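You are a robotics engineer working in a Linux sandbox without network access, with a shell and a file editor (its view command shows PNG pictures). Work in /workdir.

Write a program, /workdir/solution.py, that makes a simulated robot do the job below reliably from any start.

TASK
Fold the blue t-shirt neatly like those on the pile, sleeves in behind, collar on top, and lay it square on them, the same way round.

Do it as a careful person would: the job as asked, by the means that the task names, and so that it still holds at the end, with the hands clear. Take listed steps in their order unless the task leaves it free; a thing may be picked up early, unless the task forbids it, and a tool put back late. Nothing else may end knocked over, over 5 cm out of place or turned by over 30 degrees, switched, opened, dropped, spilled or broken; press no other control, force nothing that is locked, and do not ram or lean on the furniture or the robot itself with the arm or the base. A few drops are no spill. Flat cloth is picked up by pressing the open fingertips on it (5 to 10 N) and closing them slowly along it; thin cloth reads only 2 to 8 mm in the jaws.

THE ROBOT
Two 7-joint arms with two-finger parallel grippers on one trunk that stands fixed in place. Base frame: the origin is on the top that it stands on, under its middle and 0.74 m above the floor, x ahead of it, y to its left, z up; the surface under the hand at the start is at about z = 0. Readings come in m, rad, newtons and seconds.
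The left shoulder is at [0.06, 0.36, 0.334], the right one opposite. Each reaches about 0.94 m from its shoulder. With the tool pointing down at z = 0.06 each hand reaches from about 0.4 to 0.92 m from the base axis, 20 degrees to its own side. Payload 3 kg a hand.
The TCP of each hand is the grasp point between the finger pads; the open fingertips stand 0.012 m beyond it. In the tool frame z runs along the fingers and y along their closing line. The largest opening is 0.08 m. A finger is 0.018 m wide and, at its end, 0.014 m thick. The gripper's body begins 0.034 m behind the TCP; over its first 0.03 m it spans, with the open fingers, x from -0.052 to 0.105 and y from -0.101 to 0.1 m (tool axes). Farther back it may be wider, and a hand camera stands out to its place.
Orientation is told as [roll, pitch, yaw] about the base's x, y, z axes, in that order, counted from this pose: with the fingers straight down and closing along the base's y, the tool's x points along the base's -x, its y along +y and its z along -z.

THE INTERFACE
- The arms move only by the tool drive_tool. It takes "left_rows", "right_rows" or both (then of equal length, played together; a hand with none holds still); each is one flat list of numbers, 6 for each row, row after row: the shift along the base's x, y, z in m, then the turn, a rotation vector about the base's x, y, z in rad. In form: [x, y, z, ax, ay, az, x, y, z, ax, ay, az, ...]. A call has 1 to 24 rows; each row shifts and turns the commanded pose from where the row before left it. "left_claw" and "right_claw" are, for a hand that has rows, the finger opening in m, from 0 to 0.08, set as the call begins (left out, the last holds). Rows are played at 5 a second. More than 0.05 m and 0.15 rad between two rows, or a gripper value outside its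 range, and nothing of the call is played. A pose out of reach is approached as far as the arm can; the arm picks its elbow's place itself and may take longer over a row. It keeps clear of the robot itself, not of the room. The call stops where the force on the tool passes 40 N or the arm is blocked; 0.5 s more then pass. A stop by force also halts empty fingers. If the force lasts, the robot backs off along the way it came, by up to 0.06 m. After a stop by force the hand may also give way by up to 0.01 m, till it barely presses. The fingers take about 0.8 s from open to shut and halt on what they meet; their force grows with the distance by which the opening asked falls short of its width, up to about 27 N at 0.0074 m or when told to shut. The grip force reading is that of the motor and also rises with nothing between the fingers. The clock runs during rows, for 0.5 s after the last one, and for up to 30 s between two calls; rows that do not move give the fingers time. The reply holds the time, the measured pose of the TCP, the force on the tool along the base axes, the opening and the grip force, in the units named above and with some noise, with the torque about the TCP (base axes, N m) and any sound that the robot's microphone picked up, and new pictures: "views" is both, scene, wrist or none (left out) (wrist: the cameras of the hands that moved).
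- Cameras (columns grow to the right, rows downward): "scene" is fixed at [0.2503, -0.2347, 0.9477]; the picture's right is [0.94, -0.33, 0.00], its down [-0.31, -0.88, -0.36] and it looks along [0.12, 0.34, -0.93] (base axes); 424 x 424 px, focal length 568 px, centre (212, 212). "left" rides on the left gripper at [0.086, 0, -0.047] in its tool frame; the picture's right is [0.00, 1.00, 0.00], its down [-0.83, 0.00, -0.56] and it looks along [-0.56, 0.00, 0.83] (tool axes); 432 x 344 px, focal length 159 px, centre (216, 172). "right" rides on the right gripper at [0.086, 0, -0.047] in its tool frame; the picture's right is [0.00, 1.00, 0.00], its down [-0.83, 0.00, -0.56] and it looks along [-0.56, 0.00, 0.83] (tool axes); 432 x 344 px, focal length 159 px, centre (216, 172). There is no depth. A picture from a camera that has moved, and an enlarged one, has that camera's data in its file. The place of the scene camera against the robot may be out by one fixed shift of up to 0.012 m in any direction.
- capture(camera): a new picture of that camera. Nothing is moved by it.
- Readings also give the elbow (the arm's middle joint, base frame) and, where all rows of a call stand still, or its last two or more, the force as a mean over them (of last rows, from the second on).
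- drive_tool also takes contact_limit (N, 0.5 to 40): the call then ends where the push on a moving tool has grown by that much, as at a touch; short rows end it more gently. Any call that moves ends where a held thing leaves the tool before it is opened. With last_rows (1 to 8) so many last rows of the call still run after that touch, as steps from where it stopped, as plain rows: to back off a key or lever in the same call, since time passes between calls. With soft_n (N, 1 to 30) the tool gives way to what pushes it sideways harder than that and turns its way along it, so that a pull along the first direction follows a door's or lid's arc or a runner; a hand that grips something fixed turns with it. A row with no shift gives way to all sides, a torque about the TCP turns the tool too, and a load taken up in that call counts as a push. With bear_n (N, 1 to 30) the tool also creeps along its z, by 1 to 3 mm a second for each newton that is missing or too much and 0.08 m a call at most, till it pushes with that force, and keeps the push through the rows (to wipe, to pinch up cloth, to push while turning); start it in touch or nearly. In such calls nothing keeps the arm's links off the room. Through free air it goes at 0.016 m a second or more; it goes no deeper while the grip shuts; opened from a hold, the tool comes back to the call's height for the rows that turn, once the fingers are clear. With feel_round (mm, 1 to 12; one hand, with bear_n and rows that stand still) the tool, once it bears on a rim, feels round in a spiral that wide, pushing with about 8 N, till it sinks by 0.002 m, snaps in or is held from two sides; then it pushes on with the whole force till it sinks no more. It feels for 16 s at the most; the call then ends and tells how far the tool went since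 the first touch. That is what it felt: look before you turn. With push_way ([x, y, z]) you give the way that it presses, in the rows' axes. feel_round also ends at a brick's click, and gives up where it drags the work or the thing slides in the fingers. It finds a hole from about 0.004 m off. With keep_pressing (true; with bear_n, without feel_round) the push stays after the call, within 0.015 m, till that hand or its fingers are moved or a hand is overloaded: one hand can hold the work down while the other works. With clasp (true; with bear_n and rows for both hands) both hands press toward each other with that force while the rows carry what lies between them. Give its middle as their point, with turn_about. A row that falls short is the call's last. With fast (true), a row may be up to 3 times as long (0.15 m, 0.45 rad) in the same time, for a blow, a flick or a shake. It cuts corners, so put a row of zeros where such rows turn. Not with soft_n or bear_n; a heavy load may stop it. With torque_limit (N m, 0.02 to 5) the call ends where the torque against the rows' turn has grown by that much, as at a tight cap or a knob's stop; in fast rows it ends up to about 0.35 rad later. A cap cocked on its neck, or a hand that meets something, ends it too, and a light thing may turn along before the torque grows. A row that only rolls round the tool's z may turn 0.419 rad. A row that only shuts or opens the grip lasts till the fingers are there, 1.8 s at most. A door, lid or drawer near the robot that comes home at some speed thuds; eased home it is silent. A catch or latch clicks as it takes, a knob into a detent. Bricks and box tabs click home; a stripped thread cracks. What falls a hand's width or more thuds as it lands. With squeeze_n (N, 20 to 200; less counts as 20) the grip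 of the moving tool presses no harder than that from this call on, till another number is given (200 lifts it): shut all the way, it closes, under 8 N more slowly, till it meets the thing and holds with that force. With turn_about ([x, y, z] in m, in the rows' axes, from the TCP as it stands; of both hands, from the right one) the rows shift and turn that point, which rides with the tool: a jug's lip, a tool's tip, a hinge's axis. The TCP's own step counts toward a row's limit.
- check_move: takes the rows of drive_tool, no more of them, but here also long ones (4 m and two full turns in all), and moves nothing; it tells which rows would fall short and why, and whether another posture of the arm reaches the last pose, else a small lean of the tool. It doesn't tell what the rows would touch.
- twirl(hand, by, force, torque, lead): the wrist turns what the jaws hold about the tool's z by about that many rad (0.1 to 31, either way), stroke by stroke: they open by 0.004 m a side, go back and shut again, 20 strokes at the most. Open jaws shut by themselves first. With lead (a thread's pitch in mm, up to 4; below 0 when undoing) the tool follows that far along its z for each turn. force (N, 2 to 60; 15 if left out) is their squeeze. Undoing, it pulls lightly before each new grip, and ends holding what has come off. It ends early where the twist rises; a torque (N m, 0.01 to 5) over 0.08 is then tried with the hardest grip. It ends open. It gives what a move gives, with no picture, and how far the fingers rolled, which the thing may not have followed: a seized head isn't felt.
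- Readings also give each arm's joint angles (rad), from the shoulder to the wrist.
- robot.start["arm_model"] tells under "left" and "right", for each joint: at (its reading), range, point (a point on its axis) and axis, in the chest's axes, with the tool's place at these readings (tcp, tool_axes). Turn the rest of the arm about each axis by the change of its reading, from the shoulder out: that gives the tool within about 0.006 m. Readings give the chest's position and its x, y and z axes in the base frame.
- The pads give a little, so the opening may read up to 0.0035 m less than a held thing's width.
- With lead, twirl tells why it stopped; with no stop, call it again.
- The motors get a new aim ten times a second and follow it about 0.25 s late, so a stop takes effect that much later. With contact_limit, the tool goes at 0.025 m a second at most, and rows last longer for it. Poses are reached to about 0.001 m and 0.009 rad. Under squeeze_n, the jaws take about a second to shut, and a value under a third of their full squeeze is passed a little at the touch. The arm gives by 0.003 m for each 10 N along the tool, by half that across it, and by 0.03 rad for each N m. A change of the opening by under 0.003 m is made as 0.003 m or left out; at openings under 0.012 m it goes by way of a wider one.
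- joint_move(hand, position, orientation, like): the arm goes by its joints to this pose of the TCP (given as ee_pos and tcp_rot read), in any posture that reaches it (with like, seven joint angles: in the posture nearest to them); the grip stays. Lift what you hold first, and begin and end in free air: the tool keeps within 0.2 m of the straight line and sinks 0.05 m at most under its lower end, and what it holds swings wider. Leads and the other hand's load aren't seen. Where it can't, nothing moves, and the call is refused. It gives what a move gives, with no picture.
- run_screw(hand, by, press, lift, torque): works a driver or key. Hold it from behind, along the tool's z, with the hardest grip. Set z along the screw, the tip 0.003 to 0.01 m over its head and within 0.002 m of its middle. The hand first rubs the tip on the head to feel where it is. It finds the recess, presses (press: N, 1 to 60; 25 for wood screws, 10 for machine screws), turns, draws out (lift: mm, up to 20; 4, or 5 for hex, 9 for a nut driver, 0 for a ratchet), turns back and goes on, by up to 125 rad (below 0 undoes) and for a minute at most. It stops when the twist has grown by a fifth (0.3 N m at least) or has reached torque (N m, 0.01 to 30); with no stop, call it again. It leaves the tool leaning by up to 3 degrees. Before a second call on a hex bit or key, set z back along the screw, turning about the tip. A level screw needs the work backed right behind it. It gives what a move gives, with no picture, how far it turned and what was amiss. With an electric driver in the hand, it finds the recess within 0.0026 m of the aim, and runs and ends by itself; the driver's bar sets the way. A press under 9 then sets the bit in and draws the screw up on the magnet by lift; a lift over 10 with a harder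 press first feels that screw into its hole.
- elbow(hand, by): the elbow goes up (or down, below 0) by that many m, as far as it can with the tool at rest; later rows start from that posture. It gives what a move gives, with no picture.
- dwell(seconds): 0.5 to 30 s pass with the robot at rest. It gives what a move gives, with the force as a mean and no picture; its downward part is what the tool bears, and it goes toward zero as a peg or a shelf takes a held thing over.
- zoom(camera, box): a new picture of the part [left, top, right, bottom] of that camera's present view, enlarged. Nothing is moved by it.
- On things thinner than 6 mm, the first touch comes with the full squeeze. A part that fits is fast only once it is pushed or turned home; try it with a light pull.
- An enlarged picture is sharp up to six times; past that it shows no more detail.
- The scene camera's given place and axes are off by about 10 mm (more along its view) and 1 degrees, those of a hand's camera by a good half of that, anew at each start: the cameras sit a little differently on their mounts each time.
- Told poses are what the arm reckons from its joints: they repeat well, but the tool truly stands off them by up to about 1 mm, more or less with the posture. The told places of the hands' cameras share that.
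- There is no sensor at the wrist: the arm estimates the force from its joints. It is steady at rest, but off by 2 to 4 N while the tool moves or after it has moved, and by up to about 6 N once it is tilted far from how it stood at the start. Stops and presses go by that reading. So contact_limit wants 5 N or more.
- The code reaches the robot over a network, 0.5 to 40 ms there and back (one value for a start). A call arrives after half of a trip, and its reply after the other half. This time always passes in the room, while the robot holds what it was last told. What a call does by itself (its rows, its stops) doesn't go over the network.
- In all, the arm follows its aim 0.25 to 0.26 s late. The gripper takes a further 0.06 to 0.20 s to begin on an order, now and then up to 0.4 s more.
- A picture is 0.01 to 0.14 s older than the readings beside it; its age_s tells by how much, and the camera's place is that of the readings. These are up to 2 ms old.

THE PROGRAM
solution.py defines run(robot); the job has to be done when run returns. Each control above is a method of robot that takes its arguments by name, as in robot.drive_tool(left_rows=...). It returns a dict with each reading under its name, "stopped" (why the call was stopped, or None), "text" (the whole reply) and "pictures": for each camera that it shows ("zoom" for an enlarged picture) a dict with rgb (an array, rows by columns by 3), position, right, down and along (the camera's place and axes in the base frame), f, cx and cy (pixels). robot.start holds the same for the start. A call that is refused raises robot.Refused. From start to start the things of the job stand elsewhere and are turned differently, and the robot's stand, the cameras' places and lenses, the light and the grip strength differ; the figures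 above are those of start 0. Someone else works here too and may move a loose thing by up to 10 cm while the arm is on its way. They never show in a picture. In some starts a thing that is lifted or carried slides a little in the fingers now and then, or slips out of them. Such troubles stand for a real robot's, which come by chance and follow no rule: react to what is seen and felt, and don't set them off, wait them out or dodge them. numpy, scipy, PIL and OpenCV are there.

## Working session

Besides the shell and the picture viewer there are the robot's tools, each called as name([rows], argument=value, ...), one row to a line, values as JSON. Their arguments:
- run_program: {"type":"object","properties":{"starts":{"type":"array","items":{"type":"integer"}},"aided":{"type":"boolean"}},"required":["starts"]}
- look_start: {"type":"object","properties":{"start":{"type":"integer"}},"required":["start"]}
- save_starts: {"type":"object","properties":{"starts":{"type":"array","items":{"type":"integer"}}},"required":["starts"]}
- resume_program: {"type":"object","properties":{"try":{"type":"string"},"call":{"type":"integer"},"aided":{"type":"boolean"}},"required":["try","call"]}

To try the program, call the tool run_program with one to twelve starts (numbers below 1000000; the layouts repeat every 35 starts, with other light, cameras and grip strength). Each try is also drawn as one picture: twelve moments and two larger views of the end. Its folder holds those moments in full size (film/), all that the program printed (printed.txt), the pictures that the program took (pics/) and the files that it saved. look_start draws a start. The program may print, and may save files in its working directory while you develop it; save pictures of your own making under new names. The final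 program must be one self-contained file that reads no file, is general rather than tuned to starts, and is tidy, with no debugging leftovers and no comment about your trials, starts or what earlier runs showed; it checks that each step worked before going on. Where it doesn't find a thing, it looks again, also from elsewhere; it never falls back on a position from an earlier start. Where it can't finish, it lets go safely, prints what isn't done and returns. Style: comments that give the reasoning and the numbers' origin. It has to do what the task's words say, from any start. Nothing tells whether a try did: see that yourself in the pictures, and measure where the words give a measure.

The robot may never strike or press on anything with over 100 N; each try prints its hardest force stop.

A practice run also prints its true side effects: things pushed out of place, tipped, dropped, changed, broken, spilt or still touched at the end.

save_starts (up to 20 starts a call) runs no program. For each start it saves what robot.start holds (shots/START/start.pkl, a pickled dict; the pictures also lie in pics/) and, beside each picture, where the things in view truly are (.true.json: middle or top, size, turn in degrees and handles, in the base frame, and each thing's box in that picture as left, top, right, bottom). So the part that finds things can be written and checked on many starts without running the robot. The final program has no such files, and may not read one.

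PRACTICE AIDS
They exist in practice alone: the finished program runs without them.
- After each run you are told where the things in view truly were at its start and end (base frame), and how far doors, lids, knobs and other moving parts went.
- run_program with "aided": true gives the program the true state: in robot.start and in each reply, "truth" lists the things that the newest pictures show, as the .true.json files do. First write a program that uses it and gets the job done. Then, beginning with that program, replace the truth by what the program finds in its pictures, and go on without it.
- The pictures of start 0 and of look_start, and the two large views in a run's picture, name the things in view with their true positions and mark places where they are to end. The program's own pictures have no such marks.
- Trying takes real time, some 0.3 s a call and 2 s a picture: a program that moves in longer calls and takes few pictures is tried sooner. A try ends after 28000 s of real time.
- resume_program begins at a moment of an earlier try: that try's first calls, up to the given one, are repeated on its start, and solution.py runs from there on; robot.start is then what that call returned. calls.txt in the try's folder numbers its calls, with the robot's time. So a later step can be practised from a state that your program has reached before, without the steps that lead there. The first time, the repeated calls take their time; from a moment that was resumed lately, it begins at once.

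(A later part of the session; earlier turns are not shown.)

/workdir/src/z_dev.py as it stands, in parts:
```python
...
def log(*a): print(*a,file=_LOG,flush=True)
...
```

```bash
cd /workdir; cat runs/015_start*/log.txt | grep "LAYOUT" | sort -k2 -n | cut -c1-170; for f in runs/015_start*/log.txt; do awk '/^STAGE/{st=$2" "$3} /TEXT|TROUBLE|stopped/{print st": "substr($0,1,190)}' $f; done
```

```text
LAYOUT 0 pile (0.382, 0.271) at 9 deg spread (0.310, -0.120) at 5 deg flat (0.170, -0.040) at -10 deg strip (0.360, -0.090) at 45 deg
LAYOUT 1 pile (0.384, 0.317) at 27 deg spread (0.320, -0.280) at 0 deg flat (0.190, -0.030) at -5 deg strip (0.380, -0.060) at 50 deg
LAYOUT 3 pile (0.411, 0.350) at 4 deg spread (0.280, -0.020) at 5 deg flat (0.170, -0.020) at -5 deg strip (0.350, -0.050) at 55 deg
LAYOUT 4 pile (0.438, 0.498) at -3 deg spread (0.290, 0.000) at 0 deg flat (0.180, -0.020) at 0 deg strip (0.380, -0.020) at 60 deg
LAYOUT 5 pile (0.473, 0.316) at 1 deg spread (0.310, -0.070) at 5 deg flat (0.190, -0.020) at 0 deg strip (0.380, -0.080) at 45 deg
LAYOUT 6 pile (0.381, 0.334) at -10 deg spread (0.310, -0.040) at 0 deg flat (0.180, -0.020) at 0 deg strip (0.370, -0.070) at 50 deg
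LAYOUT 7 pile (0.387, 0.145) at 12 deg spread (0.320, -0.280) at 0 deg flat (0.280, -0.210) at 40 deg strip (0.440, -0.260) at 80 deg
LAYOUT 8 pile (0.541, 0.245) at -21 deg spread (0.200, 0.000) at 20 deg flat (0.170, 0.020) at 20 deg strip (0.310, -0.050) at 55 deg
LAYOUT 9 pile (0.351, 0.390) at 6 deg spread (0.280, 0.000) at 0 deg flat (0.170, -0.020) at -10 deg strip (0.350, -0.010) at 65 deg
LAYOUT 10 pile (0.426, 0.332) at 11 deg spread (0.300, -0.050) at 5 deg flat (0.190, -0.030) at 0 deg strip (0.380, -0.060) at 50 deg
LAYOUT 11 pile (0.518, 0.234) at -64 deg spread (0.210, 0.000) at 25 deg flat (0.160, 0.040) at 15 deg strip (0.330, -0.080) at 50 deg
LAYOUT 12 pile (0.596, 0.249) at -31 deg spread (0.250, 0.010) at 30 deg flat (0.170, 0.020) at 20 deg strip (0.330, -0.040) at 55 deg
LAYOUT 13 pile (0.315, 0.309) at 17 deg spread (0.230, -0.040) at 10 deg flat (0.160, -0.060) at -10 deg strip (0.370, -0.090) at 90 deg
LAYOUT 15 pile (0.442, 0.394) at 17 deg spread (0.290, 0.000) at 0 deg flat (0.190, -0.010) at 0 deg strip (0.380, -0.040) at 55 deg
LAYOUT 16 pile (0.428, 0.435) at -14 deg spread (0.290, 0.000) at 0 deg flat (0.180, -0.020) at -5 deg strip (0.370, -0.020) at 60 deg
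LAYOUT 17 pile (0.502, 0.227) at -48 deg spread (0.210, 0.000) at 25 deg flat (0.170, 0.010) at 15 deg strip (0.310, -0.070) at 50 deg
LAYOUT 18 pile (0.398, 0.467) at 16 deg spread (0.290, 0.000) at 0 deg flat (0.180, -0.020) at -5 deg strip (0.370, -0.020) at 60 deg
LAYOUT 19 pile (0.583, 0.197) at -33 deg spread (0.230, -0.010) at 15 deg flat (0.170, 0.020) at 10 deg strip (0.360, -0.100) at 45 deg
LAYOUT 20 pile (0.405, 0.317) at 10 deg spread (0.320, -0.290) at 0 deg flat (0.190, -0.030) at 0 deg strip (0.380, -0.080) at 45 deg
LAYOUT 21 pile (0.392, 0.430) at 25 deg spread (0.290, 0.000) at 0 deg flat (0.180, -0.020) at -5 deg strip (0.370, -0.020) at 60 deg
LAYOUT 22 pile (0.387, 0.376) at -19 deg spread (0.290, -0.010) at 0 deg flat (0.180, -0.020) at -5 deg strip (0.360, -0.030) at 60 deg
LAYOUT 23 pile (0.443, 0.474) at -13 deg spread (0.290, 0.000) at 0 deg flat (0.180, -0.020) at -5 deg strip (0.370, -0.020) at 60 deg
LAYOUT 25 pile (0.377, 0.465) at 3 deg spread (0.290, 0.000) at 0 deg flat (0.180, -0.020) at -5 deg strip (0.370, -0.020) at 60 deg
LAYOUT 27 pile (0.540, 0.186) at -41 deg spread (0.190, 0.000) at 20 deg flat (0.180, -0.010) at 20 deg strip (0.310, -0.070) at 50 deg
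LAYOUT 28 pile (0.376, 0.408) at -25 deg spread (0.280, 0.000) at 0 deg flat (0.170, -0.020) at -10 deg strip (0.350, -0.010) at 65 deg
LAYOUT 29 pile (0.389, 0.331) at 32 deg spread (0.310, -0.080) at 5 deg flat (0.170, -0.030) at 0 deg strip (0.370, -0.060) at 50 deg
LAYOUT 30 pile (0.443, 0.275) at -3 deg spread (0.320, -0.290) at 0 deg flat (0.170, -0.030) at 5 deg strip (0.380, -0.100) at 45 deg
LAYOUT 31 pile (0.349, 0.367) at 13 deg spread (0.280, -0.030) at 5 deg flat (0.170, -0.020) at -10 deg strip (0.350, -0.030) at 60 deg
LAYOUT 32 pile (0.410, 0.375) at -25 deg spread (0.290, -0.010) at 0 deg flat (0.180, -0.020) at -5 deg strip (0.360, -0.030) at 60 deg
LAYOUT 33 pile (0.426, 0.365) at -31 deg spread (0.300, -0.020) at 0 deg flat (0.180, -0.010) at 0 deg strip (0.370, -0.050) at 55 deg
LAYOUT 34 pile (0.387, 0.375) at -5 deg spread (0.290, 0.000) at 0 deg flat (0.180, -0.020) at -5 deg strip (0.370, -0.030) at 60 deg
12 spread:    TEXT ["left hand : row 3 (row 3: the arm would meet the robot's body; short by 0.02 m and 0.0 rad)"]
12 spread:    TEXT ["left hand : row 1 (row 1: the arm would meet the robot's body; short by 0.021 m and 0.14 rad)"]
12 spread:    TEXT ["left hand : row 1 (row 1: the arm would meet the robot's body; short by 0.02 m and 0.262 rad)"]
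12 spread: TROUBLE 12 spread a hand fell short by 0.102 m
12 spread:    TEXT ["left hand : row 1 (row 1: the arm would meet the robot's body; short by 0.043 m and 0.0 rad)"]
12 spread:    TEXT ["left hand : row 1 (row 1: the arm would meet the robot's body; short by 0.043 m and 0.122 rad)"]
12 spread:    TEXT ["left hand : row 1 (row 1: the arm would meet the robot's body; short by 0.043 m and 0.244 rad)"]
12 lay_flat:    TEXT ["left hand : row 1 (row 1: the arm would meet the robot's body; short by 0.031 m and 0.035 rad)"]
12 lay_flat:    TEXT ["left hand : row 1 (row 1: the arm would meet the robot's body; short by 0.031 m and 0.157 rad)"]
12 lay_flat:    TEXT ["left hand : row 1 (row 1: the arm would meet the robot's body; short by 0.031 m and 0.279 rad)"]
12 lay_flat: TROUBLE 12 lay_flat a hand fell short by 0.442 m
12 lay_flat:    TEXT ["left hand : row 1 (row 1: the arm would meet the robot's body; short by 0.044 m and 0.157 rad)"]
12 lay_flat:    TEXT ["left hand : row 1 (row 1: the arm would meet the robot's body; short by 0.043 m and 0.157 rad)"]
12 lay_flat:    TEXT ["left hand : row 1 (row 1: the arm would meet the robot's body; short by 0.043 m and 0.262 rad)"]
12 fold_sides:    TEXT ["left hand : row 1 (row 1: the arm would meet the robot's body; short by 0.037 m and 0.157 rad)"]
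12 fold_sides:    TEXT ["left hand : row 1 (row 1: the arm would meet the robot's body; short by 0.037 m and 0.175 rad)"]
12 fold_sides:    TEXT ["left hand : row 1 (row 1: the arm would meet the robot's body; short by 0.037 m and 0.297 rad)"]
12 fold_sides: TROUBLE 12 fold_sides a hand fell short by 0.373 m
12 fold_sides:    TEXT ["left hand : row 1 (row 1: the arm would meet the robot's body; short by 0.044 m and 0.157 rad)"]
12 fold_sides:    TEXT ["left hand : row 1 (row 1: the arm would meet the robot's body; short by 0.044 m and 0.157 rad)"]
12 fold_sides:    TEXT ["left hand : row 1 (row 1: the arm would meet the robot's body; short by 0.044 m and 0.262 rad)"]
12 stack:    TEXT ["left hand : row 1 (row 1: the arm would meet the robot's body; short by 0.046 m and 0.157 rad)"]
12 stack:    TEXT ["left hand : row 1 (row 1: the arm would meet the robot's body; short by 0.046 m and 0.175 rad)"]
12 stack:    TEXT ["left hand : row 1 (row 1: the arm would meet the robot's body; short by 0.046 m and 0.297 rad)"]
12 stack: TROUBLE 12 stack a hand fell short by 0.426 m
12 stack:    TEXT ["left hand : row 1 (row 1: the arm would meet the robot's body; short by 0.044 m and 0.157 rad)"]
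12 stack:    TEXT ["left hand : row 1 (row 1: the arm would meet the robot's body; short by 0.044 m and 0.157 rad)"]
12 stack:    TEXT ["left hand : row 1 (row 1: the arm would meet the robot's body; short by 0.044 m and 0.262 rad)"]
12 stack:    TEXT ["left hand : row 1 (row 1: the arm would meet the robot's body; short by 0.062 m and 0.157 rad)"]
12 stack:    TEXT ["left hand : row 1 (row 1: the arm would meet the robot's body; short by 0.062 m and 0.192 rad)"]
12 stack:    TEXT ["left hand : row 1 (row 1: the arm would meet the robot's body; short by 0.061 m and 0.314 rad)"]
: [  216  23.9] stopped in row 6 (right hand): the force on the tool passed  | l [0.45 0.3  0.4 ] y-57 F[-0.8  0.   0.6] o80.0 | r [0.481 0.075 0.363] y145 F[ 0.   2.4 -1.9] o3.2 # [ 0.  -0.5 
27 spread:    TEXT ["left hand : row 12 (row 12: the arm would meet the robot's body; short by 0.043 m and 0.192 rad)"]
4 stack:    TEXT ['right hand : row 1 (row 1: the arm is stretched; short by 0.017 m and 0.035 rad)']
28 spread:    TEXT ['left hand : row 9 (row 9: the arm would meet the other arm; short by 0.048 m and 0.122 rad)']
28 spread:    TEXT ['left hand : row 1 (row 1: the arm would meet the other arm; short by 0.012 m and 0.0 rad)']
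28 spread:    TEXT ['left hand : row 1 (row 1: the arm would meet the other arm; short by 0.012 m and 0.122 rad)']
28 spread: TROUBLE 28 spread a hand fell short by 0.140 m
28 fold_sides: [  610 306.6] stopped in row 1 (left hand): the force on the tool passed i | l [ 0.497 -0.169  0.012] y-189 F[ 0.7  0.2 -0.3] o17.6 | r [ 0.155 -0.116  0.045] y-9 F[ 0.   1.1 -0.4] o0.0 # [ 
28 fold_sides: [  611 307.5] stopped in row 1 (left hand): the force on the tool passed i | l [ 0.497 -0.169  0.012] y-189 F[-0.7  1.4 -1.7] o11.1 | r [ 0.155 -0.116  0.045] y-9 F[ 0.   1.1 -0.3] o0.0 # [ 
29 fold_sides: [  573 320.5] stopped in row 1 (left hand): the force on the tool passed i | l [ 0.527 -0.118  0.013] y-180 F[-0.9 -0.2  1.9] o0.0 | r [ 0.18  -0.118  0.045] y0 F[-1.   0.5  1.3] o0.0 # [ 1.
18 stack:    TEXT ['right hand : row 1 (row 1: the arm is stretched; short by 0.021 m and 0.07 rad)']
30 fold_sides:    TEXT ['left hand : row 9 (row 9: joint 1 at its end (1 is at the shoulder); short by 0.03 m and 0.07 rad)']
30 fold_sides:    TEXT ['left hand : row 6 (row 6: joint 1 at its end (1 is at the shoulder); short by 0.003 m and 0.07 rad)']
30 fold_sides:    TEXT ['left hand : row 1 (row 1: joint 1 at its end (1 is at the shoulder); short by 0.003 m and 0.052 rad)']
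30 fold_sides:    TEXT ['left hand : row 1 (row 1: joint 1 at its end (1 is at the shoulder); short by 0.004 m and 0.035 rad)']
30 fold_sides: TROUBLE a hand fell short by 0.242 m
30 fold_sides:    TEXT ['left hand : row 6 (row 6: joint 1 at its end (1 is at the shoulder); short by 0.007 m and 0.209 rad)']
30 fold_sides:    TEXT ['left hand : row 2 (row 2: joint 1 at its end (1 is at the shoulder); short by 0.01 m and 0.262 rad)']
30 fold_sides:    TEXT ['left hand : row 2 (row 2: joint 1 at its end (1 is at the shoulder); short by 0.012 m and 0.332 rad)']
30 fold_sides: TROUBLE a hand fell short by 0.250 m
30 fold_sides:    TEXT ['left hand : row 6 (row 6: joint 1 at its end (1 is at the shoulder); short by 0.01 m and 0.262 rad)']
30 fold_sides:    TEXT ['left hand : row 2 (row 2: joint 1 at its end (1 is at the shoulder); short by 0.005 m and 0.14 rad)']
30 fold_sides:    TEXT ['left hand : row 2 (row 2: joint 1 at its end (1 is at the shoulder); short by 0.013 m and 0.332 rad)']
30 fold_sides: TROUBLE a hand fell short by 0.240 m
30 fold_sides: TROUBLE 30 fold_sides a hand fell short by 0.240 m
30 stack:    TEXT ['left hand : row 8 (row 8: joint 1 at its end (1 is at the shoulder); short by 0.028 m and 0.227 rad)']
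30 stack:    TEXT ['left hand : row 2 (row 2: joint 1 at its end (1 is at the shoulder); short by 0.026 m and 0.209 rad)']
30 stack:    TEXT ['left hand : row 2 (row 2: joint 1 at its end (1 is at the shoulder); short by 0.026 m and 0.209 rad)']
30 stack: TROUBLE 30 stack a hand fell short by 0.135 m
30 stack:    TEXT ['left hand : row 1 (row 1: joint 1 at its end (1 is at the shoulder); short by 0.0 m and 0.175 rad)']
7 stack:    TEXT ['left hand : row 6 (row 6: the arm would meet the other arm; short by 0.034 m and 0.0 rad)']
7 stack:    TEXT ['left hand : row 1 (row 1: the arm would meet the other arm; short by 0.014 m and 0.0 rad)']
7 stack:    TEXT ['left hand : row 1 (row 1: the arm would meet the other arm; short by 0.013 m and 0.0 rad)']
7 stack: TROUBLE 7 stack a hand fell short by 0.013 m
31 spread:    TEXT ['left hand : row 8 (row 8: the arm would meet the other arm; short by 0.037 m and 0.07 rad)']
31 spread:    TEXT ['right hand : row 2 (row 2: the arm would meet the other arm; short by 0.01 m and 0.0 rad)']
31 spread:    TEXT ['left hand : row 1 (row 1: the arm would meet the other arm; short by 0.001 m and 0.105 rad)', 'right hand : row 1 (row 1: the arm would meet the other arm; short by 0.011 m and 0.0
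31 spread: TROUBLE 31 spread a hand fell short by 0.140 m
31 lay_flat:    TEXT ['left hand : row 1 (row 1: joint 1, 2 at its end (1 is at the shoulder); short by 0.011 m and 0.0 rad)']
31 lay_flat:    TEXT ['left hand : row 3 (row 3: joint 1 at its end (1 is at the shoulder); short by 0.011 m and 0.0 rad)']
31 fold_sides:    TEXT ['left hand : row 7 (row 7: joint 1 at its end (1 is at the shoulder); short by 0.071 m and 0.209 rad)']
31 fold_sides:    TEXT ['left hand : row 2 (row 2: joint 1 at its end (1 is at the shoulder); short by 0.079 m and 0.227 rad)']
31 fold_sides:    TEXT ['left hand : row 2 (row 2: joint 1 at its end (1 is at the shoulder); short by 0.076 m and 0.227 rad)']
31 fold_sides: TROUBLE 31 fold_sides a hand fell short by 0.158 m
31 stack:    TEXT ['left hand : row 1 (row 1: joint 1 at its end (1 is at the shoulder); short by 0.056 m and 0.14 rad)']
31 stack:    TEXT ['left hand : row 1 (row 1: joint 1 at its end (1 is at the shoulder); short by 0.052 m and 0.122 rad)']
31 stack:    TEXT ['left hand : row 1 (row 1: joint 1 at its end (1 is at the shoulder); short by 0.049 m and 0.122 rad)']
31 stack: TROUBLE 31 stack a hand fell short by 0.126 m
21 fold_sides:    TEXT ['left hand : row 8 (row 8: joint 1 at its end (1 is at the shoulder); short by 0.024 m and 0.07 rad)']
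21 fold_sides:    TEXT ['left hand : row 1 (row 1: joint 1 at its end (1 is at the shoulder); short by 0.023 m and 0.052 rad)']
21 fold_sides:    TEXT ['left hand : row 1 (row 1: joint 1 at its end (1 is at the shoulder); short by 0.022 m and 0.052 rad)']
21 fold_sides: TROUBLE 21 fold_sides a hand fell short by 0.105 m
21 stack:    TEXT ['left hand : row 1 (row 1: joint 1 at its end (1 is at the shoulder); short by 0.052 m and 0.122 rad)']
21 stack:    TEXT ['left hand : row 1 (row 1: joint 1 at its end (1 is at the shoulder); short by 0.041 m and 0.105 rad)']
21 stack:    TEXT ['right hand : row 1 (row 1: the arm is stretched; short by 0.012 m and 0.035 rad)']
22 fold_sides:    TEXT ['left hand : row 8 (row 8: joint 1 at its end (1 is at the shoulder); short by 0.025 m and 0.07 rad)']
22 fold_sides:    TEXT ['left hand : row 1 (row 1: joint 1 at its end (1 is at the shoulder); short by 0.023 m and 0.052 rad)']
22 fold_sides:    TEXT ['left hand : row 1 (row 1: joint 1 at its end (1 is at the shoulder); short by 0.022 m and 0.052 rad)']
22 fold_sides: TROUBLE 22 fold_sides a hand fell short by 0.106 m
22 fold_sides:    TEXT ['left hand : row 1 (row 1: joint 1 at its end (1 is at the shoulder); short by 0.001 m and 0.105 rad)']
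22 stack:    TEXT ['left hand : row 1 (row 1: joint 1 at its end (1 is at the shoulder); short by 0.055 m and 0.14 rad)']
22 stack:    TEXT ['left hand : row 1 (row 1: joint 1 at its end (1 is at the shoulder); short by 0.052 m and 0.14 rad)']
22 stack:    TEXT ['left hand : row 1 (row 1: joint 1 at its end (1 is at the shoulder); short by 0.049 m and 0.122 rad)']
22 stack: TROUBLE 22 stack a hand fell short by 0.107 m
34 fold_sides:    TEXT ['left hand : row 8 (row 8: joint 1 at its end (1 is at the shoulder); short by 0.024 m and 0.07 rad)']
34 fold_sides:    TEXT ['left hand : row 1 (row 1: joint 1 at its end (1 is at the shoulder); short by 0.023 m and 0.052 rad)']
34 fold_sides:    TEXT ['left hand : row 1 (row 1: joint 1 at its end (1 is at the shoulder); short by 0.022 m and 0.052 rad)']
34 fold_sides: TROUBLE 34 fold_sides a hand fell short by 0.105 m
34 fold_sides:    TEXT ['left hand : row 1 (row 1: joint 1 at its end (1 is at the shoulder); short by 0.002 m and 0.07 rad)']
34 stack:    TEXT ['left hand : row 1 (row 1: joint 1 at its end (1 is at the shoulder); short by 0.045 m and 0.105 rad)']
```

```bash
cd /workdir && tail -4 runs/015_start424/log.txt | cut -c1-260; for f in runs/015_start*/log.txt; do awk '/^STAGE/{st=$2" "$3} /ELBOW/{print st": "$2; print "   " substr(prev,index(prev,"|")); getline; print "   " substr($0,index($0,"#"))} {prev=$0}' $f; done | sed 's/F\[[^]]*\] o[0-9.]*//g' | head -60; cat runs/015_start*/log.txt | grep -c ELBOW
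```

```text
[   38  19.6]  | l [0.45 0.3  0.4 ] y-57 F[-0.2  0.4  0.6] o80.0 | r [0.481 0.077 0.071] y144 F[0.  1.3 0.8] o48.1 # [ 0.  -0.5  0.1  2.4  0.   1.3 -0.9] s-0.02 # [ 0.8  0.6 -0.   2.   0.   0.6 -1.7] s0.01
[   69  21.2]  | l [0.45 0.3  0.4 ] y-57 F[-0.4  0.2  0.3] o80.0 | r [0.482 0.079 0.015] y144 F[0.5 1.5 2.4] o48.1 # [ 0.  -0.5  0.1  2.4  0.   1.3 -0.9] s-0.02 # [ 0.8  0.7 -0.   1.9  0.1  0.5 -1.8] s0.01
[  100  22.3]  | l [0.45 0.3  0.4 ] y-57 F[-0.5  0.2  0.3] o80.0 | r [0.482 0.079 0.015] y144 F[-0.3  2.   2.5] o3.2 # [ 0.  -0.5  0.1  2.4  0.   1.3 -0.9] s-0.02 # [ 0.8  0.7 -0.   1.9  0.1  0.5 -1.8] s0.01
[  216  23.9] stopped in row 6 (right hand): the force on the tool passed  | l [0.45 0.3  0.4 ] y-57 F[-0.8  0.   0.6] o80.0 | r [0.481 0.075 0.363] y145 F[ 0.   2.4 -1.9] o3.2 # [ 0.  -0.5  0.1  2.4  0.   1.3 -0.9] s-0.02 # [ 0.9  0.2 -0.1  1.8  0.   1.2 -1.7
0 stack: left
   | l [0.446 0.253 0.447] y-15  | r [ 0.401 -0.55   0.379] y17  # [ 1.8  1.  -2.1  2.   0.6  2.  -0.7] s-0.24 # [ 0.1 -0.6 -0.5  2.5 -0.3  1.2 -0.5] s-0.11
   # [ 2.5  0.4 -2.4  2.   0.2  1.7 -0.2] s-0.09 # [ 0.1 -0.6 -0.5  2.5 -0.3  1.2 -0.5] s-0.11
13 fold_sides: right
   | l [ 0.406 -0.149  0.373] y-56  | r [ 0.114 -0.145  0.046] y-10  # [ 1.2  0.2 -0.3  1.7  0.1  1.2 -0. ] s-0.01 # [-0.2 -0.5  1.9  2.9  1.   0.8  0.8] s0.19
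   # [ 1.2  0.2 -0.3  1.7  0.1  1.2 -0. ] s-0.01 # [-0.5 -0.2  2.   3.   0.4  0.5  1.2] s0.07
13 stack: left
   | l [0.438 0.284 0.44 ] y-11  | r [ 0.399 -0.55   0.381] y17  # [ 1.7  1.  -2.1  1.9  0.5  2.1 -0.8] s-0.24 # [-0.  -0.6 -0.4  2.5 -0.2  1.2 -0.6] s-0.08
   # [ 2.6  0.3 -2.5  2.   0.1  1.8 -0.1] s-0.06 # [-0.  -0.6 -0.4  2.5 -0.2  1.2 -0.6] s-0.08
25 spread: left
   | l [0.27  0.151 0.43 ] y-90  | r [ 0.269 -0.15   0.43 ] y90  # [ 2.6  1.4 -2.4  2.4  0.7  1.9 -1.7] s-0.30 # [ 0.7 -0.8  0.   2.5  0.   1.5 -0.8] s0.01
   # [ 2.8  1.2 -2.5  2.5  0.6  1.8 -1.5] s-0.26 # [ 0.7 -0.8  0.   2.5  0.   1.5 -0.8] s0.01
15 spread: left
   | l [0.27  0.149 0.429] y-90  | r [ 0.27 -0.15  0.43] y90  # [-1.4  1.1  2.5  2.5 -0.5  1.7 -0.2] s0.22 # [ 0.8 -0.8 -0.   2.5 -0.   1.5 -0.8] s-0.01
   # [-1.8  0.9  2.8  2.5 -0.3  1.6 -0.5] s0.13 # [ 0.8 -0.8 -0.   2.5 -0.   1.5 -0.8] s-0.01
27 fold_sides: left
   | l [0.496 0.028 0.38 ] y-130  | r [ 0.269 -0.242  0.381] y50  # [-0.7  1.   1.8  1.9 -0.9  1.6 -1. ] s0.23 # [ 0.4 -0.8  0.1  2.6  0.   1.7 -0.4] s0.02
   # [-1.1  0.2  1.8  2.  -0.2  1.2 -1.5] s0.04 # [ 0.4 -0.8  0.1  2.6  0.   1.7 -0.4] s0.02
16 stack: left
   | l [0.492 0.448 0.448] y11  | r [ 0.399 -0.55   0.381] y18  # [ 1.4  0.7 -2.   1.9  0.5  1.9 -0.5] s-0.17 # [-0.1 -0.6 -0.4  2.5 -0.2  1.2 -0.6] s-0.07
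   # [ 2.   0.2 -2.3  1.9  0.1  1.7 -0.1] s-0.05 # [-0.1 -0.6 -0.4  2.5 -0.2  1.2 -0.6] s-0.07
28 fold_sides: right
   | l [ 0.444 -0.122  0.373] y-52  | r [ 0.154 -0.116  0.045] y-9  # [ 1.4  0.2 -0.5  1.7  0.1  1.2 -0.1] s-0.02 # [-0.  -1.3  1.8  2.9  1.6  1.4  0.4] s0.32
   # [ 1.4  0.2 -0.5  1.7  0.1  1.2 -0.1] s-0.02 # [-0.7 -0.2  2.2  3.   0.7  0.3  0.9] s0.07
29 spread: left
   | l [0.276 0.068 0.43 ] y-85  | r [ 0.303 -0.231  0.43 ] y95  # [ 2.6  1.3 -2.3  2.3  0.8  1.9 -1.4] s-0.29 # [-0.3 -1.   0.5  2.5  0.4  1.7 -1.7] s0.19
   # [ 2.8  1.1 -2.3  2.3  0.7  1.7 -1.2] s-0.25 # [-0.3 -1.   0.5  2.5  0.4  1.7 -1.7] s0.19
29 spread: right
   | l [0.277 0.068 0.429] y-85  | r [ 0.304 -0.231  0.43 ] y95  # [ 2.8  1.1 -2.3  2.3  0.7  1.7 -1.2] s-0.25 # [-0.3 -1.   0.5  2.5  0.4  1.7 -1.7] s0.19
   # [ 2.8  1.1 -2.3  2.3  0.7  1.7 -1.2] s-0.25 # [ 0.2 -0.8  0.2  2.5  0.1  1.6 -1.3] s0.07
18 spread: left
   | l [0.27  0.15  0.431] y-90  | r [ 0.27 -0.15  0.43] y90  # [ 1.7 -1.1 -0.6  2.5 -0.5  1.7 -0.2] s0.22 # [ 0.5 -0.8  0.2  2.5  0.2  1.5 -1. ] s0.08
   # [ 1.2 -0.8 -0.3  2.5 -0.2  1.5 -0.6] s0.09 # [ 0.5 -0.8  0.2  2.5  0.2  1.5 -1. ] s0.07
18 stack: left
   | l [0.461 0.487 0.447] y18  | r [ 0.401 -0.55   0.38 ] y17  # [ 1.1 -0.7 -1.1  1.9 -0.4  1.8  0.5] s0.17 # [-0.4 -0.5 -0.1  2.5 -0.1  1.2 -0.8] s-0.02
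   # [ 0.5 -0.3 -0.7  2.  -0.1  1.7  0.2] s0.07 # [-0.4 -0.5 -0.1  2.5 -0.1  1.2 -0.8] s-0.02
7 fold_sides: right
   | l [ 0.449 -0.1    0.454] y-50  | r [ 0.4  -0.55  0.38] y18  # [ 0.5  0.3  0.5  1.3 -0.1  1.8  0.1] s0.03 # [ 0.6 -0.9 -0.8  2.4 -0.6  1.4 -0.3] s-0.21
   # [ 0.5  0.3  0.5  1.3 -0.1  1.8  0.1] s0.03 # [-0.2 -0.5 -0.3  2.5 -0.1  1.2 -0.7] s-0.05
31 lay_flat: right
   | l [ 0.465 -0.066  0.448] y-47  | r [ 0.4  -0.55  0.38] y17  # [ 1.5  0.5 -0.9  1.3  0.3  1.9 -0.2] s-0.06 # [ 0.9 -1.3 -1.   2.4 -0.9  1.7  0. ] s-0.29
   # [ 1.5  0.5 -0.9  1.3  0.3  1.9 -0.2] s-0.06 # [-0.5 -0.5 -0.   2.5 -0.   1.2 -0.8] s-0.00
31 stack: left
   | l [0.45  0.368 0.442] y1  | r [ 0.401 -0.549  0.38 ] y17  # [ 1.5 -0.8 -1.1  2.  -0.5  2.   0.6] s0.21 # [-0.6 -0.5  0.1  2.5  0.   1.2 -0.9] s0.02
   # [ 0.3 -0.3 -0.3  2.  -0.   1.8  0.1] s0.03 # [-0.6 -0.5  0.1  2.5  0.   1.2 -0.9] s0.02
8 spread: left
   | l [0.13  0.134 0.431] y-70  | r [ 0.232 -0.148  0.43 ] y110  # [ 0.2 -1.1  0.6  2.5  0.5  2.  -0.7] s-0.25 # [ 0.8 -0.8  0.   2.5  0.   1.6 -1.1] s0.01
   # [ 1.1 -0.8  0.1  2.5  0.1  1.8 -0.1] s-0.04 # [ 0.8 -0.8  0.   2.5  0.   1.6 -1.1] s0.01
32 spread: left
   | l [0.27 0.14 0.43] y-90  | r [ 0.27 -0.16  0.43] y90  # [ 1.6 -1.  -0.5  2.5 -0.4  1.6 -0.3] s0.18 # [ 0.8 -0.8  0.   2.5  0.   1.5 -0.8] s0.00
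   # [ 1.1 -0.8 -0.2  2.5 -0.2  1.5 -0.6] s0.07 # [ 0.8 -0.8  0.   2.5  0.   1.5 -0.8] s0.00
21 stack: left
   | l [0.456 0.443 0.448] y12  | r [ 0.401 -0.55   0.381] y17  # [ 1.4 -1.  -1.   2.  -0.6  2.   0.7] s0.24 # [ 0.3 -0.7 -0.7  2.4 -0.4  1.3 -0.4] s-0.15
   # [ 0.3 -0.3 -0.4  2.  -0.1  1.7  0.1] s0.04 # [ 0.3 -0.7 -0.7  2.4 -0.4  1.3 -0.4] s-0.15
21 stack: right
   | l [0.456 0.444 0.447] y12  | r [ 0.4  -0.55  0.38] y17  # [-2.1  0.6  2.1  2.  -0.4  1.8  0.4] s0.16 # [ 0.7 -0.9 -0.9  2.4 -0.7  1.5 -0.2] s-0.23
   # [-2.1  0.6  2.1  2.  -0.4  1.8  0.4] s0.16 # [-0.2 -0.5 -0.3  2.5 -0.1  1.2 -0.7] s-0.05
10 spread: right
   | l [0.453 0.028 0.447] y-40  | r [ 0.4   -0.549  0.38 ] y18  # [ 0.1  0.1  0.6  1.6 -0.   1.8  0. ] s0.01 # [ 1.4  1.1 -2.2  2.4  0.8  1.6 -1.5] s0.26
   # [ 0.1  0.1  0.6  1.6 -0.   1.8  0. ] s0.01 # [ 2.1  0.6 -2.7  2.5  0.3  1.2 -1.1] s0.09
26
```

```bash
cd /workdir && cat > hl.py <<'EOF'
"""hl.py RUN layout [step] : harness log of a layout, compact"""
import sys,glob,re
run,n=sys.argv[1:3]; step=sys.argv[3] if len(sys.argv)>3 else ''; hands=sys.argv[4] if len(sys.argv)>4 else 'lr'
for f in glob.glob(f'runs/{run}_start*/log.txt'):
    cur=None
    for l in open(f):
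        if l.startswith('STAGE'): cur=l.split()[1:]
        if cur and cur[0]==n and (step in('','all') or step in cur[1]):
            if l.startswith('['):
                p=l.rstrip().split('|'); j=p[2].split('#'); p[2]=j[0]
                c=lambda s:re.sub(r'\s+',' ',re.sub(r'F\[.*','',s))
                print(*[c(p[k])+c(j[k]) for k,h in((1,'l'),(2,'r')) if h in hands],sep=' | ')
            else: print(l.rstrip()[:130])
EOF
python3 hl.py 015 0; python3 hl.py 015 12 spread | head -8; python3 hl.py 015 7 stack
```

```text
STAGE 0 spread
 l [ 0.369 -0.077 0.448] y-55  [ 0.4 0.2 0.7 1.5 -0.1 1.8 0.1] s0.03  |  r [ 0.401 -0.55 0.38 ] y17  [ 0. -0.6 -0.5 2.5 -0.3 1.2 -0.6] s-0.09
 l [0.251 0.049 0.07 ] y13  [ 0.1 0.2 0.8 2.8 -0.6 0.3 1.7] s0.06  |  r [ 0.43 -0.079 0.07 ] y144  [ 0.9 0.3 -0.2 2.5 0.2 0.3 -2. ] s0.03
 l [0.252 0.049 0.015] y13  [ 0.5 0.4 0.3 2.7 -0.9 0.1 2. ] s0.07  |  r [ 0.429 -0.079 0.015] y144  [ 0.8 0.5 -0.1 2.5 0.3 0.2 -2.1] s0.03
 l [0.252 0.049 0.015] y13  [ 0.5 0.4 0.3 2.7 -0.9 0.1 2. ] s0.07  |  r [ 0.429 -0.079 0.015] y144  [ 0.8 0.5 -0.1 2.5 0.3 0.2 -2.1] s0.03
 l [0.247 0.026 0.22 ] y13  [ 0.3 -0.5 0.8 2.7 0.5 0.8 0.9] s-0.11  |  r [ 0.444 -0.116 0.221] y144  [ 0.9 -0.1 -0.3 2.5 -0. 0.7 -1.9] s-0.01
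 l [0.278 0.028 0.43 ] y-85  [ 0.6 -0.5 0.3 2.3 0.2 1.3 -0.6] s-0.06  |  r [ 0.303 -0.271 0.429] y95  [ 0.6 -0.8 -0.2 2.5 -0.1 1.7 -1.2] s-0.06
 l [0.271 0.097 0.429] y-85  [ 0.6 -0.7 0.2 2.5 0.1 1.4 -0.7] s-0.06  |  r [ 0.309 -0.341 0.429] y95  [ 0.5 -0.8 -0.3 2.5 -0.2 1.8 -1.3] s-0.11
 l [0.534 0.12 0.031] y-85  [ 0.4 0.5 0.1 2.2 -0.1 0.4 -0.9] s0.02  |  r [ 0.573 -0.318 0.03 ] y95  [ 0.5 0.5 -0.4 2.3 0.5 0.4 -2. ] s0.07
 l [0.535 0.121 0.03 ] y-85  [ 0.4 0.5 0.1 2.2 -0.1 0.4 -0.9] s0.02  |  r [ 0.572 -0.318 0.03 ] y95  [ 0.5 0.5 -0.4 2.3 0.5 0.4 -2. ] s0.07
 l [0.549 0.123 0.038] y-85  [ 0.3 0.5 0.1 2.2 -0.1 0.4 -0.9] s0.02  |  r [ 0.588 -0.316 0.038] y95  [ 0.5 0.6 -0.4 2.2 0.5 0.4 -1.9] s0.07
 l [0.549 0.123 0.219] y-85  [ 0.3 0.1 0.2 2.2 -0. 0.8 -1. ] s0.01  |  r [ 0.587 -0.317 0.22 ] y95  [ 0.7 0.1 -0.7 2.3 0.1 0.8 -1.7] s0.02
STAGE 0 lay_flat
 l [ 0.448 -0.106 0.459] y-50  [ 0.6 0.3 0.4 1.3 -0.1 1.7 0.1] s0.02  |  r [ 0.4 -0.55 0.381] y17  [ 0.2 -0.6 -0.6 2.4 -0.4 1.3 -0.5] s-0.12
hem (0.318, -0.270) at 5 deg 0.30000000000000004 flat (0.170, -0.040) at -10 deg
 l [0.307 0.016 0.07 ] y-40  [ 0.5 0.2 0.4 2.6 -0.3 0.3 0.5] s0.04  |  r [ 0.331 -0.254 0.07 ] y50  [ 0.7 -0. -0.3 3. -0. 0.3 -0.5] s-0.00
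 l [0.307 0.016 0.014] y-40  [ 0.7 0.4 0.2 2.6 -0.5 0.2 0.6] s0.04  |  r [ 0.331 -0.255 0.015] y50  [ 0.3 0.3 0.2 3. 0.4 -0.1 -0.8] s0.00
 l [0.307 0.016 0.014] y-40  [ 0.7 0.4 0.2 2.6 -0.5 0.2 0.6] s0.04  |  r [ 0.331 -0.255 0.015] y50  [ 0.3 0.3 0.2 3. 0.4 -0.1 -0.8] s0.00
 l [0.386 0.023 0.2 ] y-40  [ 0.3 -0. 0.5 2.5 0. 0.7 0.1] s-0.00  |  r [ 0.411 -0.248 0.2 ] y50  [ 0.6 -0.3 -0.4 2.8 -0.2 0.7 -0.4] s-0.04
 l [0.521 0.051 0.09 ] y-100  [ 0.5 0.5 0.1 2. 0.1 0.9 -1.2] s0.02  |  r [ 0.469 -0.246 0.09 ] y80  [ 0.8 0.3 -0.5 2.5 0.4 0.7 -1.4] s0.04
 l [0.585 0.041 0.034] y-100  [ 0.4 0.9 0.1 1.4 0.1 1.3 -1.3] s0.03  |  r [ 0.532 -0.258 0.035] y80  [ 0.6 0.7 -0.4 2. 0.5 1.1 -1.6] s0.06
 l [0.585 0.041 0.034] y-100  [ 0.4 0.9 0.1 1.4 0.1 1.3 -1.3] s0.03  |  r [ 0.532 -0.257 0.035] y80  [ 0.6 0.7 -0.4 2. 0.5 1.1 -1.6] s0.06
 l [0.62 0.035 0.043] y-100  [ 0.4 1. 0.1 1.2 0.1 1.5 -1.3] s0.02  |  r [ 0.567 -0.264 0.043] y80  [ 0.5 0.7 -0.4 1.9 0.5 1.2 -1.6] s0.06
 l [0.62 0.035 0.22 ] y-100  [ 0.4 0.8 0.1 1.1 0.1 1.7 -1.3] s0.02  |  r [ 0.567 -0.264 0.22 ] y80  [ 0.6 0.4 -0.5 1.9 0.3 1.5 -1.4] s0.04
STAGE 0 fold_sides
 l [ 0.405 -0.128 0.448] y-55  [ 0.9 0.4 0.1 1.2 -0. 1.9 0. ] s0.01  |  r [ 0.4 -0.549 0.38 ] y17  [ 0.2 -0.7 -0.6 2.4 -0.4 1.3 -0.5] s-0.13
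 l [0.449 0.301 0.4 ] y-58  [ 0.5 -0.6 -0.3 2.4 -0.2 1.3 -0.7] s0.06  |  r [ 0.4 -0.549 0.38 ] y17  [ 0.2 -0.7 -0.6 2.4 -0.4 1.3 -0.5] s-0.13
 l [0.45 0.3 0.4 ] y-57  [ 0.5 -0.5 -0.3 2.4 -0.2 1.3 -0.7] s0.06  |  r [ 0.204 -0.136 0.07 ] y-10  [ 0.3 -0. 0.7 3. 0.1 0.4 1.1] s0.01
 l [0.45 0.3 0.4 ] y-57  [ 0.5 -0.5 -0.3 2.4 -0.2 1.3 -0.7] s0.06  |  r [ 0.204 -0.135 0.013] y-10  [ 1.3 0.4 -0.6 2.9 -1.1 -0.2 2. ] s0.01
 l [0.45 0.3 0.4 ] y-57  [ 0.5 -0.5 -0.3 2.4 -0.2 1.3 -0.7] s0.06  |  r [ 0.204 -0.135 0.013] y-10  [ 1.3 0.4 -0.6 2.9 -1.1 -0.2 2. ] s0.01
 l [0.45 0.301 0.4 ] y-57  [ 0.5 -0.5 -0.3 2.4 -0.2 1.3 -0.7] s0.06  |  r [ 0.165 -0.126 0.046] y-11  [ 0.5 0.1 0.6 3. -0.2 0.3 1.5] s-0.02
 l [ 0.442 -0.125 0.377] y-52  [ 0.8 0.2 0.1 1.8 -0. 1.2 0. ] s0.01  |  r [ 0.165 -0.126 0.046] y-10  [ 0.5 0.1 0.6 3. -0.2 0.3 1.5] s-0.02
span 0.363 0.347 folded False
 l [ 0.507 -0.19 0.072] y-190  [ 0.7 0.8 0.3 1.5 -0.3 0.8 -2.3] s0.04  |  r [ 0.164 -0.126 0.046] y-10  [ 0.5 0.1 0.6 3. -0.2 0.3 1.5] s-0.02
 l [ 0.506 -0.187 0.013] y-190  [ 0.7 1. 0.2 1.5 -0.3 0.7 -2.3] s0.04  |  r [ 0.165 -0.126 0.046] y-10  [ 0.5 0.1 0.6 3. -0.2 0.3 1.5] s-0.02
 l [ 0.506 -0.187 0.013] y-190  [ 0.7 1. 0.2 1.5 -0.3 0.7 -2.3] s0.04  |  r [ 0.165 -0.126 0.046] y-10  [ 0.5 0.1 0.6 3. -0.2 0.3 1.5] s-0.02
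 l [ 0.505 -0.189 0.049] y-190  [ 0.7 0.9 0.2 1.5 -0.3 0.8 -2.3] s0.04  |  r [ 0.165 -0.126 0.046] y-10  [ 0.5 0.1 0.6 3. -0.2 0.3 1.5] s-0.02
 l [ 0.544 -0.166 0.149] y-190  [ 0.6 0.7 0.3 1.5 -0.2 1. -2.4] s0.04  |  r [ 0.196 -0.101 0.15 ] y-10  [ 0.6 -0.4 0.6 2.9 0.3 0.7 1.1] s0.06
 l [ 0.554 -0.006 0.38 ] y-135  [ 0.5 0.2 0.2 1.7 -0. 1.2 -1.7] s0.01  |  r [ 0.304 -0.259 0.38 ] y45  [ 0.5 -0.8 -0.1 2.6 -0.1 1.6 -0.3] s-0.04
 l [ 0.56 -0.001 0.38 ] y-135  [ 0.5 0.2 0.2 1.7 -0. 1.3 -1.7] s0.01  |  r [ 0.298 -0.265 0.38 ] y45  [ 0.5 -0.8 -0.1 2.6 -0.1 1.6 -0.3] s-0.04
strip at (0.360, -0.090) at 45 deg half 0.186
 l [ 0.566 -0.007 0.032] y-135  [ 0.6 0.8 0.1 1.6 -0.1 1. -1.6] s0.01  |  r [ 0.303 -0.272 0.033] y45  [ 0.5 0.2 -0.1 2.9 1. 0.3 -1.4] s0.01
 l [ 0.566 -0.007 0.033] y-135  [ 0.6 0.8 0.1 1.6 -0.1 1. -1.6] s0.01  |  r [ 0.303 -0.272 0.033] y45  [ 0.5 0.2 -0.1 2.9 1. 0.3 -1.4] s0.01
 l [ 0.577 -0.017 0.041] y-135  [ 0.6 0.8 0.1 1.5 -0.1 1.1 -1.6] s0.01  |  r [ 0.313 -0.281 0.041] y45  [ 0.5 0.1 -0.1 2.9 0.9 0.4 -1.4] s0.01
 l [ 0.576 -0.017 0.22 ] y-135  [ 0.5 0.6 0.1 1.5 -0.1 1.4 -1.7] s0.01  |  r [ 0.315 -0.28 0.22 ] y45  [ 0.4 -0.5 -0.3 2.9 0.1 1.1 -0.7] s-0.03
STAGE 0 stack
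 l [ 0.391 -0.138 0.449] y-56  [ 0.9 0.4 0.1 1.2 -0. 1.9 0. ] s0.01  |  r [ 0.399 -0.551 0.38 ] y17  [-0. -0.6 -0.4 2.5 -0.2 1.2 -0.6] s-0.08
 l [0.446 0.254 0.448] y-16  [ 0.5 -0.3 -0.2 2. -0.1 1.7 0.1] s0.02  |  r [ 0.4 -0.55 0.38] y17  [-0. -0.6 -0.4 2.5 -0.2 1.2 -0.6] s-0.08
strip (0.204, -0.246) at 45 deg print [0.19  0.071] edges [0. 0.] [0. 0.] pile (0.382, 0.271) at 9 deg
 l [ 0.332 -0.053 0.071] y-45  [ 1. 0.4 -0.2 2.5 -1.1 -0.1 1.2] s0.01  |  r [ 0.398 -0.118 0.071] y135  [ 0.9 0.2 -0.3 2.6 0.8 0.6 -2.5] s0.01
 l [ 0.331 -0.053 0.016] y-45  [ 1.4 0.6 -0.6 2.4 -1.1 -0.3 1.3] s-0.06  |  r [ 0.397 -0.121 0.016] y135  [ 0.8 0.4 -0.2 2.5 1. 0.5 -2.7] s0.03
 l [ 0.331 -0.053 0.016] y-45  [ 1.4 0.6 -0.6 2.4 -1.1 -0.3 1.3] s-0.06  |  r [ 0.397 -0.121 0.016] y135  [ 0.8 0.4 -0.2 2.5 1. 0.5 -2.7] s0.03
 l [ 0.331 -0.052 0.08 ] y-45  [ 1. 0.3 -0.2 2.5 -1.1 -0. 1.2] s0.01  |  r [ 0.396 -0.12 0.08 ] y135  [ 0.9 0.2 -0.3 2.6 0.8 0.6 -2.5] s0.01
 l [ 0.33 -0.052 0.318] y-45  [ 0.7 -0.3 0.3 2.5 0. 0.6 0.2] s-0.03  |  r [ 0.397 -0.122 0.319] y135  [ 0.8 -0.4 -0.3 2.5 0.2 1.1 -1.9] s-0.03
 l [0.257 0.3 0.298] y-81  [ 0.6 -0.8 -0.6 2.8 0. 1.6 -1.1] s0.10  |  r [0.271 0.205 0.298] y99  [ 1.2 0.1 0. 2.2 0.4 0.6 -0.8] s-0.00
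last (0.093, 0.078, 0.4)
 l [0.465 0.333 0.079] y-81  [ 1. 0.5 -1. 2.4 0.9 1.1 -2.2] s-0.11  |  r [0.481 0.237 0.078] y99  [ 0.8 1. 0.1 1.3 0.5 1.1 -1.2] s-0.04
 l [0.465 0.333 0.078] y-81  [ 1. 0.5 -1. 2.4 0.9 1.1 -2.2] s-0.11  |  r [0.481 0.237 0.078] y99  [ 0.8 1. 0.1 1.3 0.5 1.1 -1.2] s-0.04
 l [0.485 0.335 0.086] y-81  [ 0.9 0.6 -1. 2.3 0.9 1.2 -2.1] s-0.11  |  r [0.501 0.24 0.086] y99  [ 0.8 1. 0.1 1.2 0.5 1.1 -1.2] s-0.04
 l [0.485 0.336 0.22 ] y-81  [ 1.3 0.1 -1.4 2.3 0.5 1.3 -1.8] s-0.03  |  r [0.5 0.24 0.221] y99  [ 0.8 0.8 0. 1.2 0.5 1.2 -1.1] s-0.04
 l [0.446 0.253 0.447] y-15  [ 1.8 1. -2.1 2. 0.6 2. -0.7] s-0.24  |  r [ 0.401 -0.55 0.379] y17  [ 0.1 -0.6 -0.5 2.5 -0.3 1.2 -0.5] s-0.11
ELBOW left clock: 139.4
 l [0.446 0.253 0.448] y-15  [ 2.5 0.4 -2.4 2. 0.2 1.7 -0.2] s-0.09  |  r [ 0.401 -0.549 0.379] y17  [ 0.1 -0.6 -0.5 2.5 -0.3 1.2 -0.5] s-0.11
LAYOUT 12 pile (0.596, 0.249) at -31 deg spread (0.250, 0.010) at 30 deg flat (0.170, 0.020) at 20 deg strip (0.330, -0.040) at 55
STAGE 12 spread
 l [ 0.319 -0.008 0.447] y-55  [ 2.5 0.6 -1.9 1.8 0.4 1.8 -0.5] s-0.16  |  r [ 0.4 -0.55 0.379] y17  [ 0.1 -0.6 -0.5 2.5 -0.3 1.2 -0.5] s-0.11
 l [0.274 0.152 0.069] y-30  [ 2.6 1.3 -1.4 2.8 1.6 1.3 -0.7] s-0.32  |  r [ 0.315 -0.062 0.07 ] y101  [ 0.9 0.2 -0. 2.7 0. 0.2 -0.9] s0.00
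 l [0.274 0.155 0.016] y-30  [ 2.6 1.3 -1.2 2.8 1.9 1.2 -0.7] s-0.32  |  r [ 0.314 -0.061 0.015] y101  [ 0.9 0.4 -0. 2.7 0.1 0.1 -0.9] s0.00
 l [0.274 0.155 0.016] y-30  [ 2.6 1.3 -1.2 2.8 1.9 1.2 -0.7] s-0.32  |  r [ 0.314 -0.061 0.015] y101  [ 0.9 0.4 -0. 2.7 0.1 0.1 -0.9] s0.00
 l [0.273 0.159 0.118] y-30  [ 2.7 1.6 -1.6 2.8 1.5 1.7 -0.7] s-0.33  |  r [ 0.315 -0.07 0.139] y101  [ 1. -0.1 -0.1 2.8 -0. 0.5 -0.9] s-0.00
   TEXT ["left hand : row 3 (row 3: the arm would meet the robot's body; short by 0.02 m and 0.0 rad)"]
 l [0.273 0.159 0.118] y-30  [ 2.7 1.6 -1.6 2.8 1.5 1.7 -0.7] s-0.32  |  r [ 0.315 -0.07 0.138] y101  [ 1. -0.1 -0.1 2.8 -0. 0.5 -0.9] s-0.00
STAGE 7 stack
 l [ 0.383 -0.167 0.477] y-59  [ 0.6 0.2 0.5 1.5 -0.1 1.5 0.1] s0.02  |  r [ 0.4 -0.55 0.38] y17  [-0.2 -0.6 -0.3 2.5 -0.2 1.2 -0.7] s-0.06
 l [0.443 0.108 0.447] y-33  [ 0.3 -0.1 0.3 1.8 0. 1.7 -0. ] s-0.01  |  r [ 0.4 -0.55 0.38] y17  [-0.2 -0.6 -0.3 2.5 -0.2 1.2 -0.7] s-0.06
strip (0.402, -0.477) at 80 deg print [0.333 0.089] edges [0. 0.] [0. 0.] pile (0.387, 0.145) at 12 deg
 l [ 0.395 -0.246 0.071] y-10  [ 0.8 0.8 0.4 1.7 -0.9 0.7 1.6] s0.05  |  r [ 0.487 -0.263 0.07 ] y170  [ 0.4 0.3 -0.2 2.4 0.3 0.8 -3. ] s0.01
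 l [ 0.395 -0.246 0.017] y-10  [ 0.8 0.9 0.3 1.7 -1. 0.6 1.6] s0.05  |  r [ 0.488 -0.263 0.017] y170  [ 0.4 0.5 -0.1 2.3 0.3 0.7 -3. ] s0.02
 l [ 0.395 -0.246 0.017] y-10  [ 0.8 0.9 0.3 1.7 -1. 0.6 1.6] s0.05  |  r [ 0.488 -0.263 0.017] y170  [ 0.4 0.5 -0.1 2.3 0.3 0.7 -3. ] s0.02
 l [ 0.394 -0.246 0.079] y-10  [ 0.8 0.8 0.4 1.7 -0.9 0.6 1.5] s0.05  |  r [ 0.487 -0.263 0.079] y170  [ 0.4 0.3 -0.2 2.4 0.2 0.8 -3. ] s0.01
 l [ 0.393 -0.246 0.285] y-10  [ 0.7 0.4 0.5 1.7 -0.6 0.9 1.3] s0.04  |  r [ 0.489 -0.263 0.319] y170  [ 0.4 -0.1 -0.2 2.2 0.1 1.4 -2.8] s-0.01
   TEXT ['left hand : row 6 (row 6: the arm would meet the other arm; short by 0.034 m and 0.0 rad)']
 l [ 0.394 -0.246 0.304] y-10  [ 0.6 0.4 0.6 1.7 -0.6 1. 1.3] s0.04  |  r [ 0.489 -0.262 0.318] y170  [ 0.4 -0.1 -0.2 2.2 0.1 1.4 -2.8] s-0.01
   TEXT ['left hand : row 1 (row 1: the arm would meet the other arm; short by 0.014 m and 0.0 rad)']
 l [ 0.394 -0.246 0.305] y-10  [ 0.6 0.4 0.6 1.7 -0.6 1. 1.3] s0.04  |  r [ 0.489 -0.263 0.318] y170  [ 0.6 -0.1 -0.4 2.2 0.1 1.4 -2.8] s-0.02
   TEXT ['left hand : row 1 (row 1: the arm would meet the other arm; short by 0.013 m and 0.0 rad)']
TROUBLE 7 stack a hand fell short by 0.013 m
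 l [ 0.393 -0.246 0.305] y-10  [ 0.7 0.4 0.6 1.7 -0.6 1. 1.3] s0.04  |  r [ 0.489 -0.263 0.318] y170  [ 0.6 -0.1 -0.4 2.2 0.1 1.4 -2.8] s-0.02
 l [ 0.394 -0.246 0.306] y-10  [ 0.7 0.4 0.4 1.7 -0.5 1. 1.2] s0.03  |  r [ 0.489 -0.263 0.318] y170  [ 0.6 -0.1 -0.4 2.2 0.1 1.4 -2.8] s-0.02
 l [0.442 0.109 0.447] y-33  [ 0.9 -0.1 -0.3 1.9 -0. 1.7 0. ] s0.01  |  r [ 0.401 -0.55 0.38 ] y17  [ 0.1 -0.6 -0.5 2.5 -0.3 1.2 -0.6] s-0.10
LAYOUT 19 pile (0.583, 0.197) at -33 deg spread (0.230, -0.010) at 15 deg flat (0.170, 0.020) at 10 deg strip (0.360, -0.100) at 4
```

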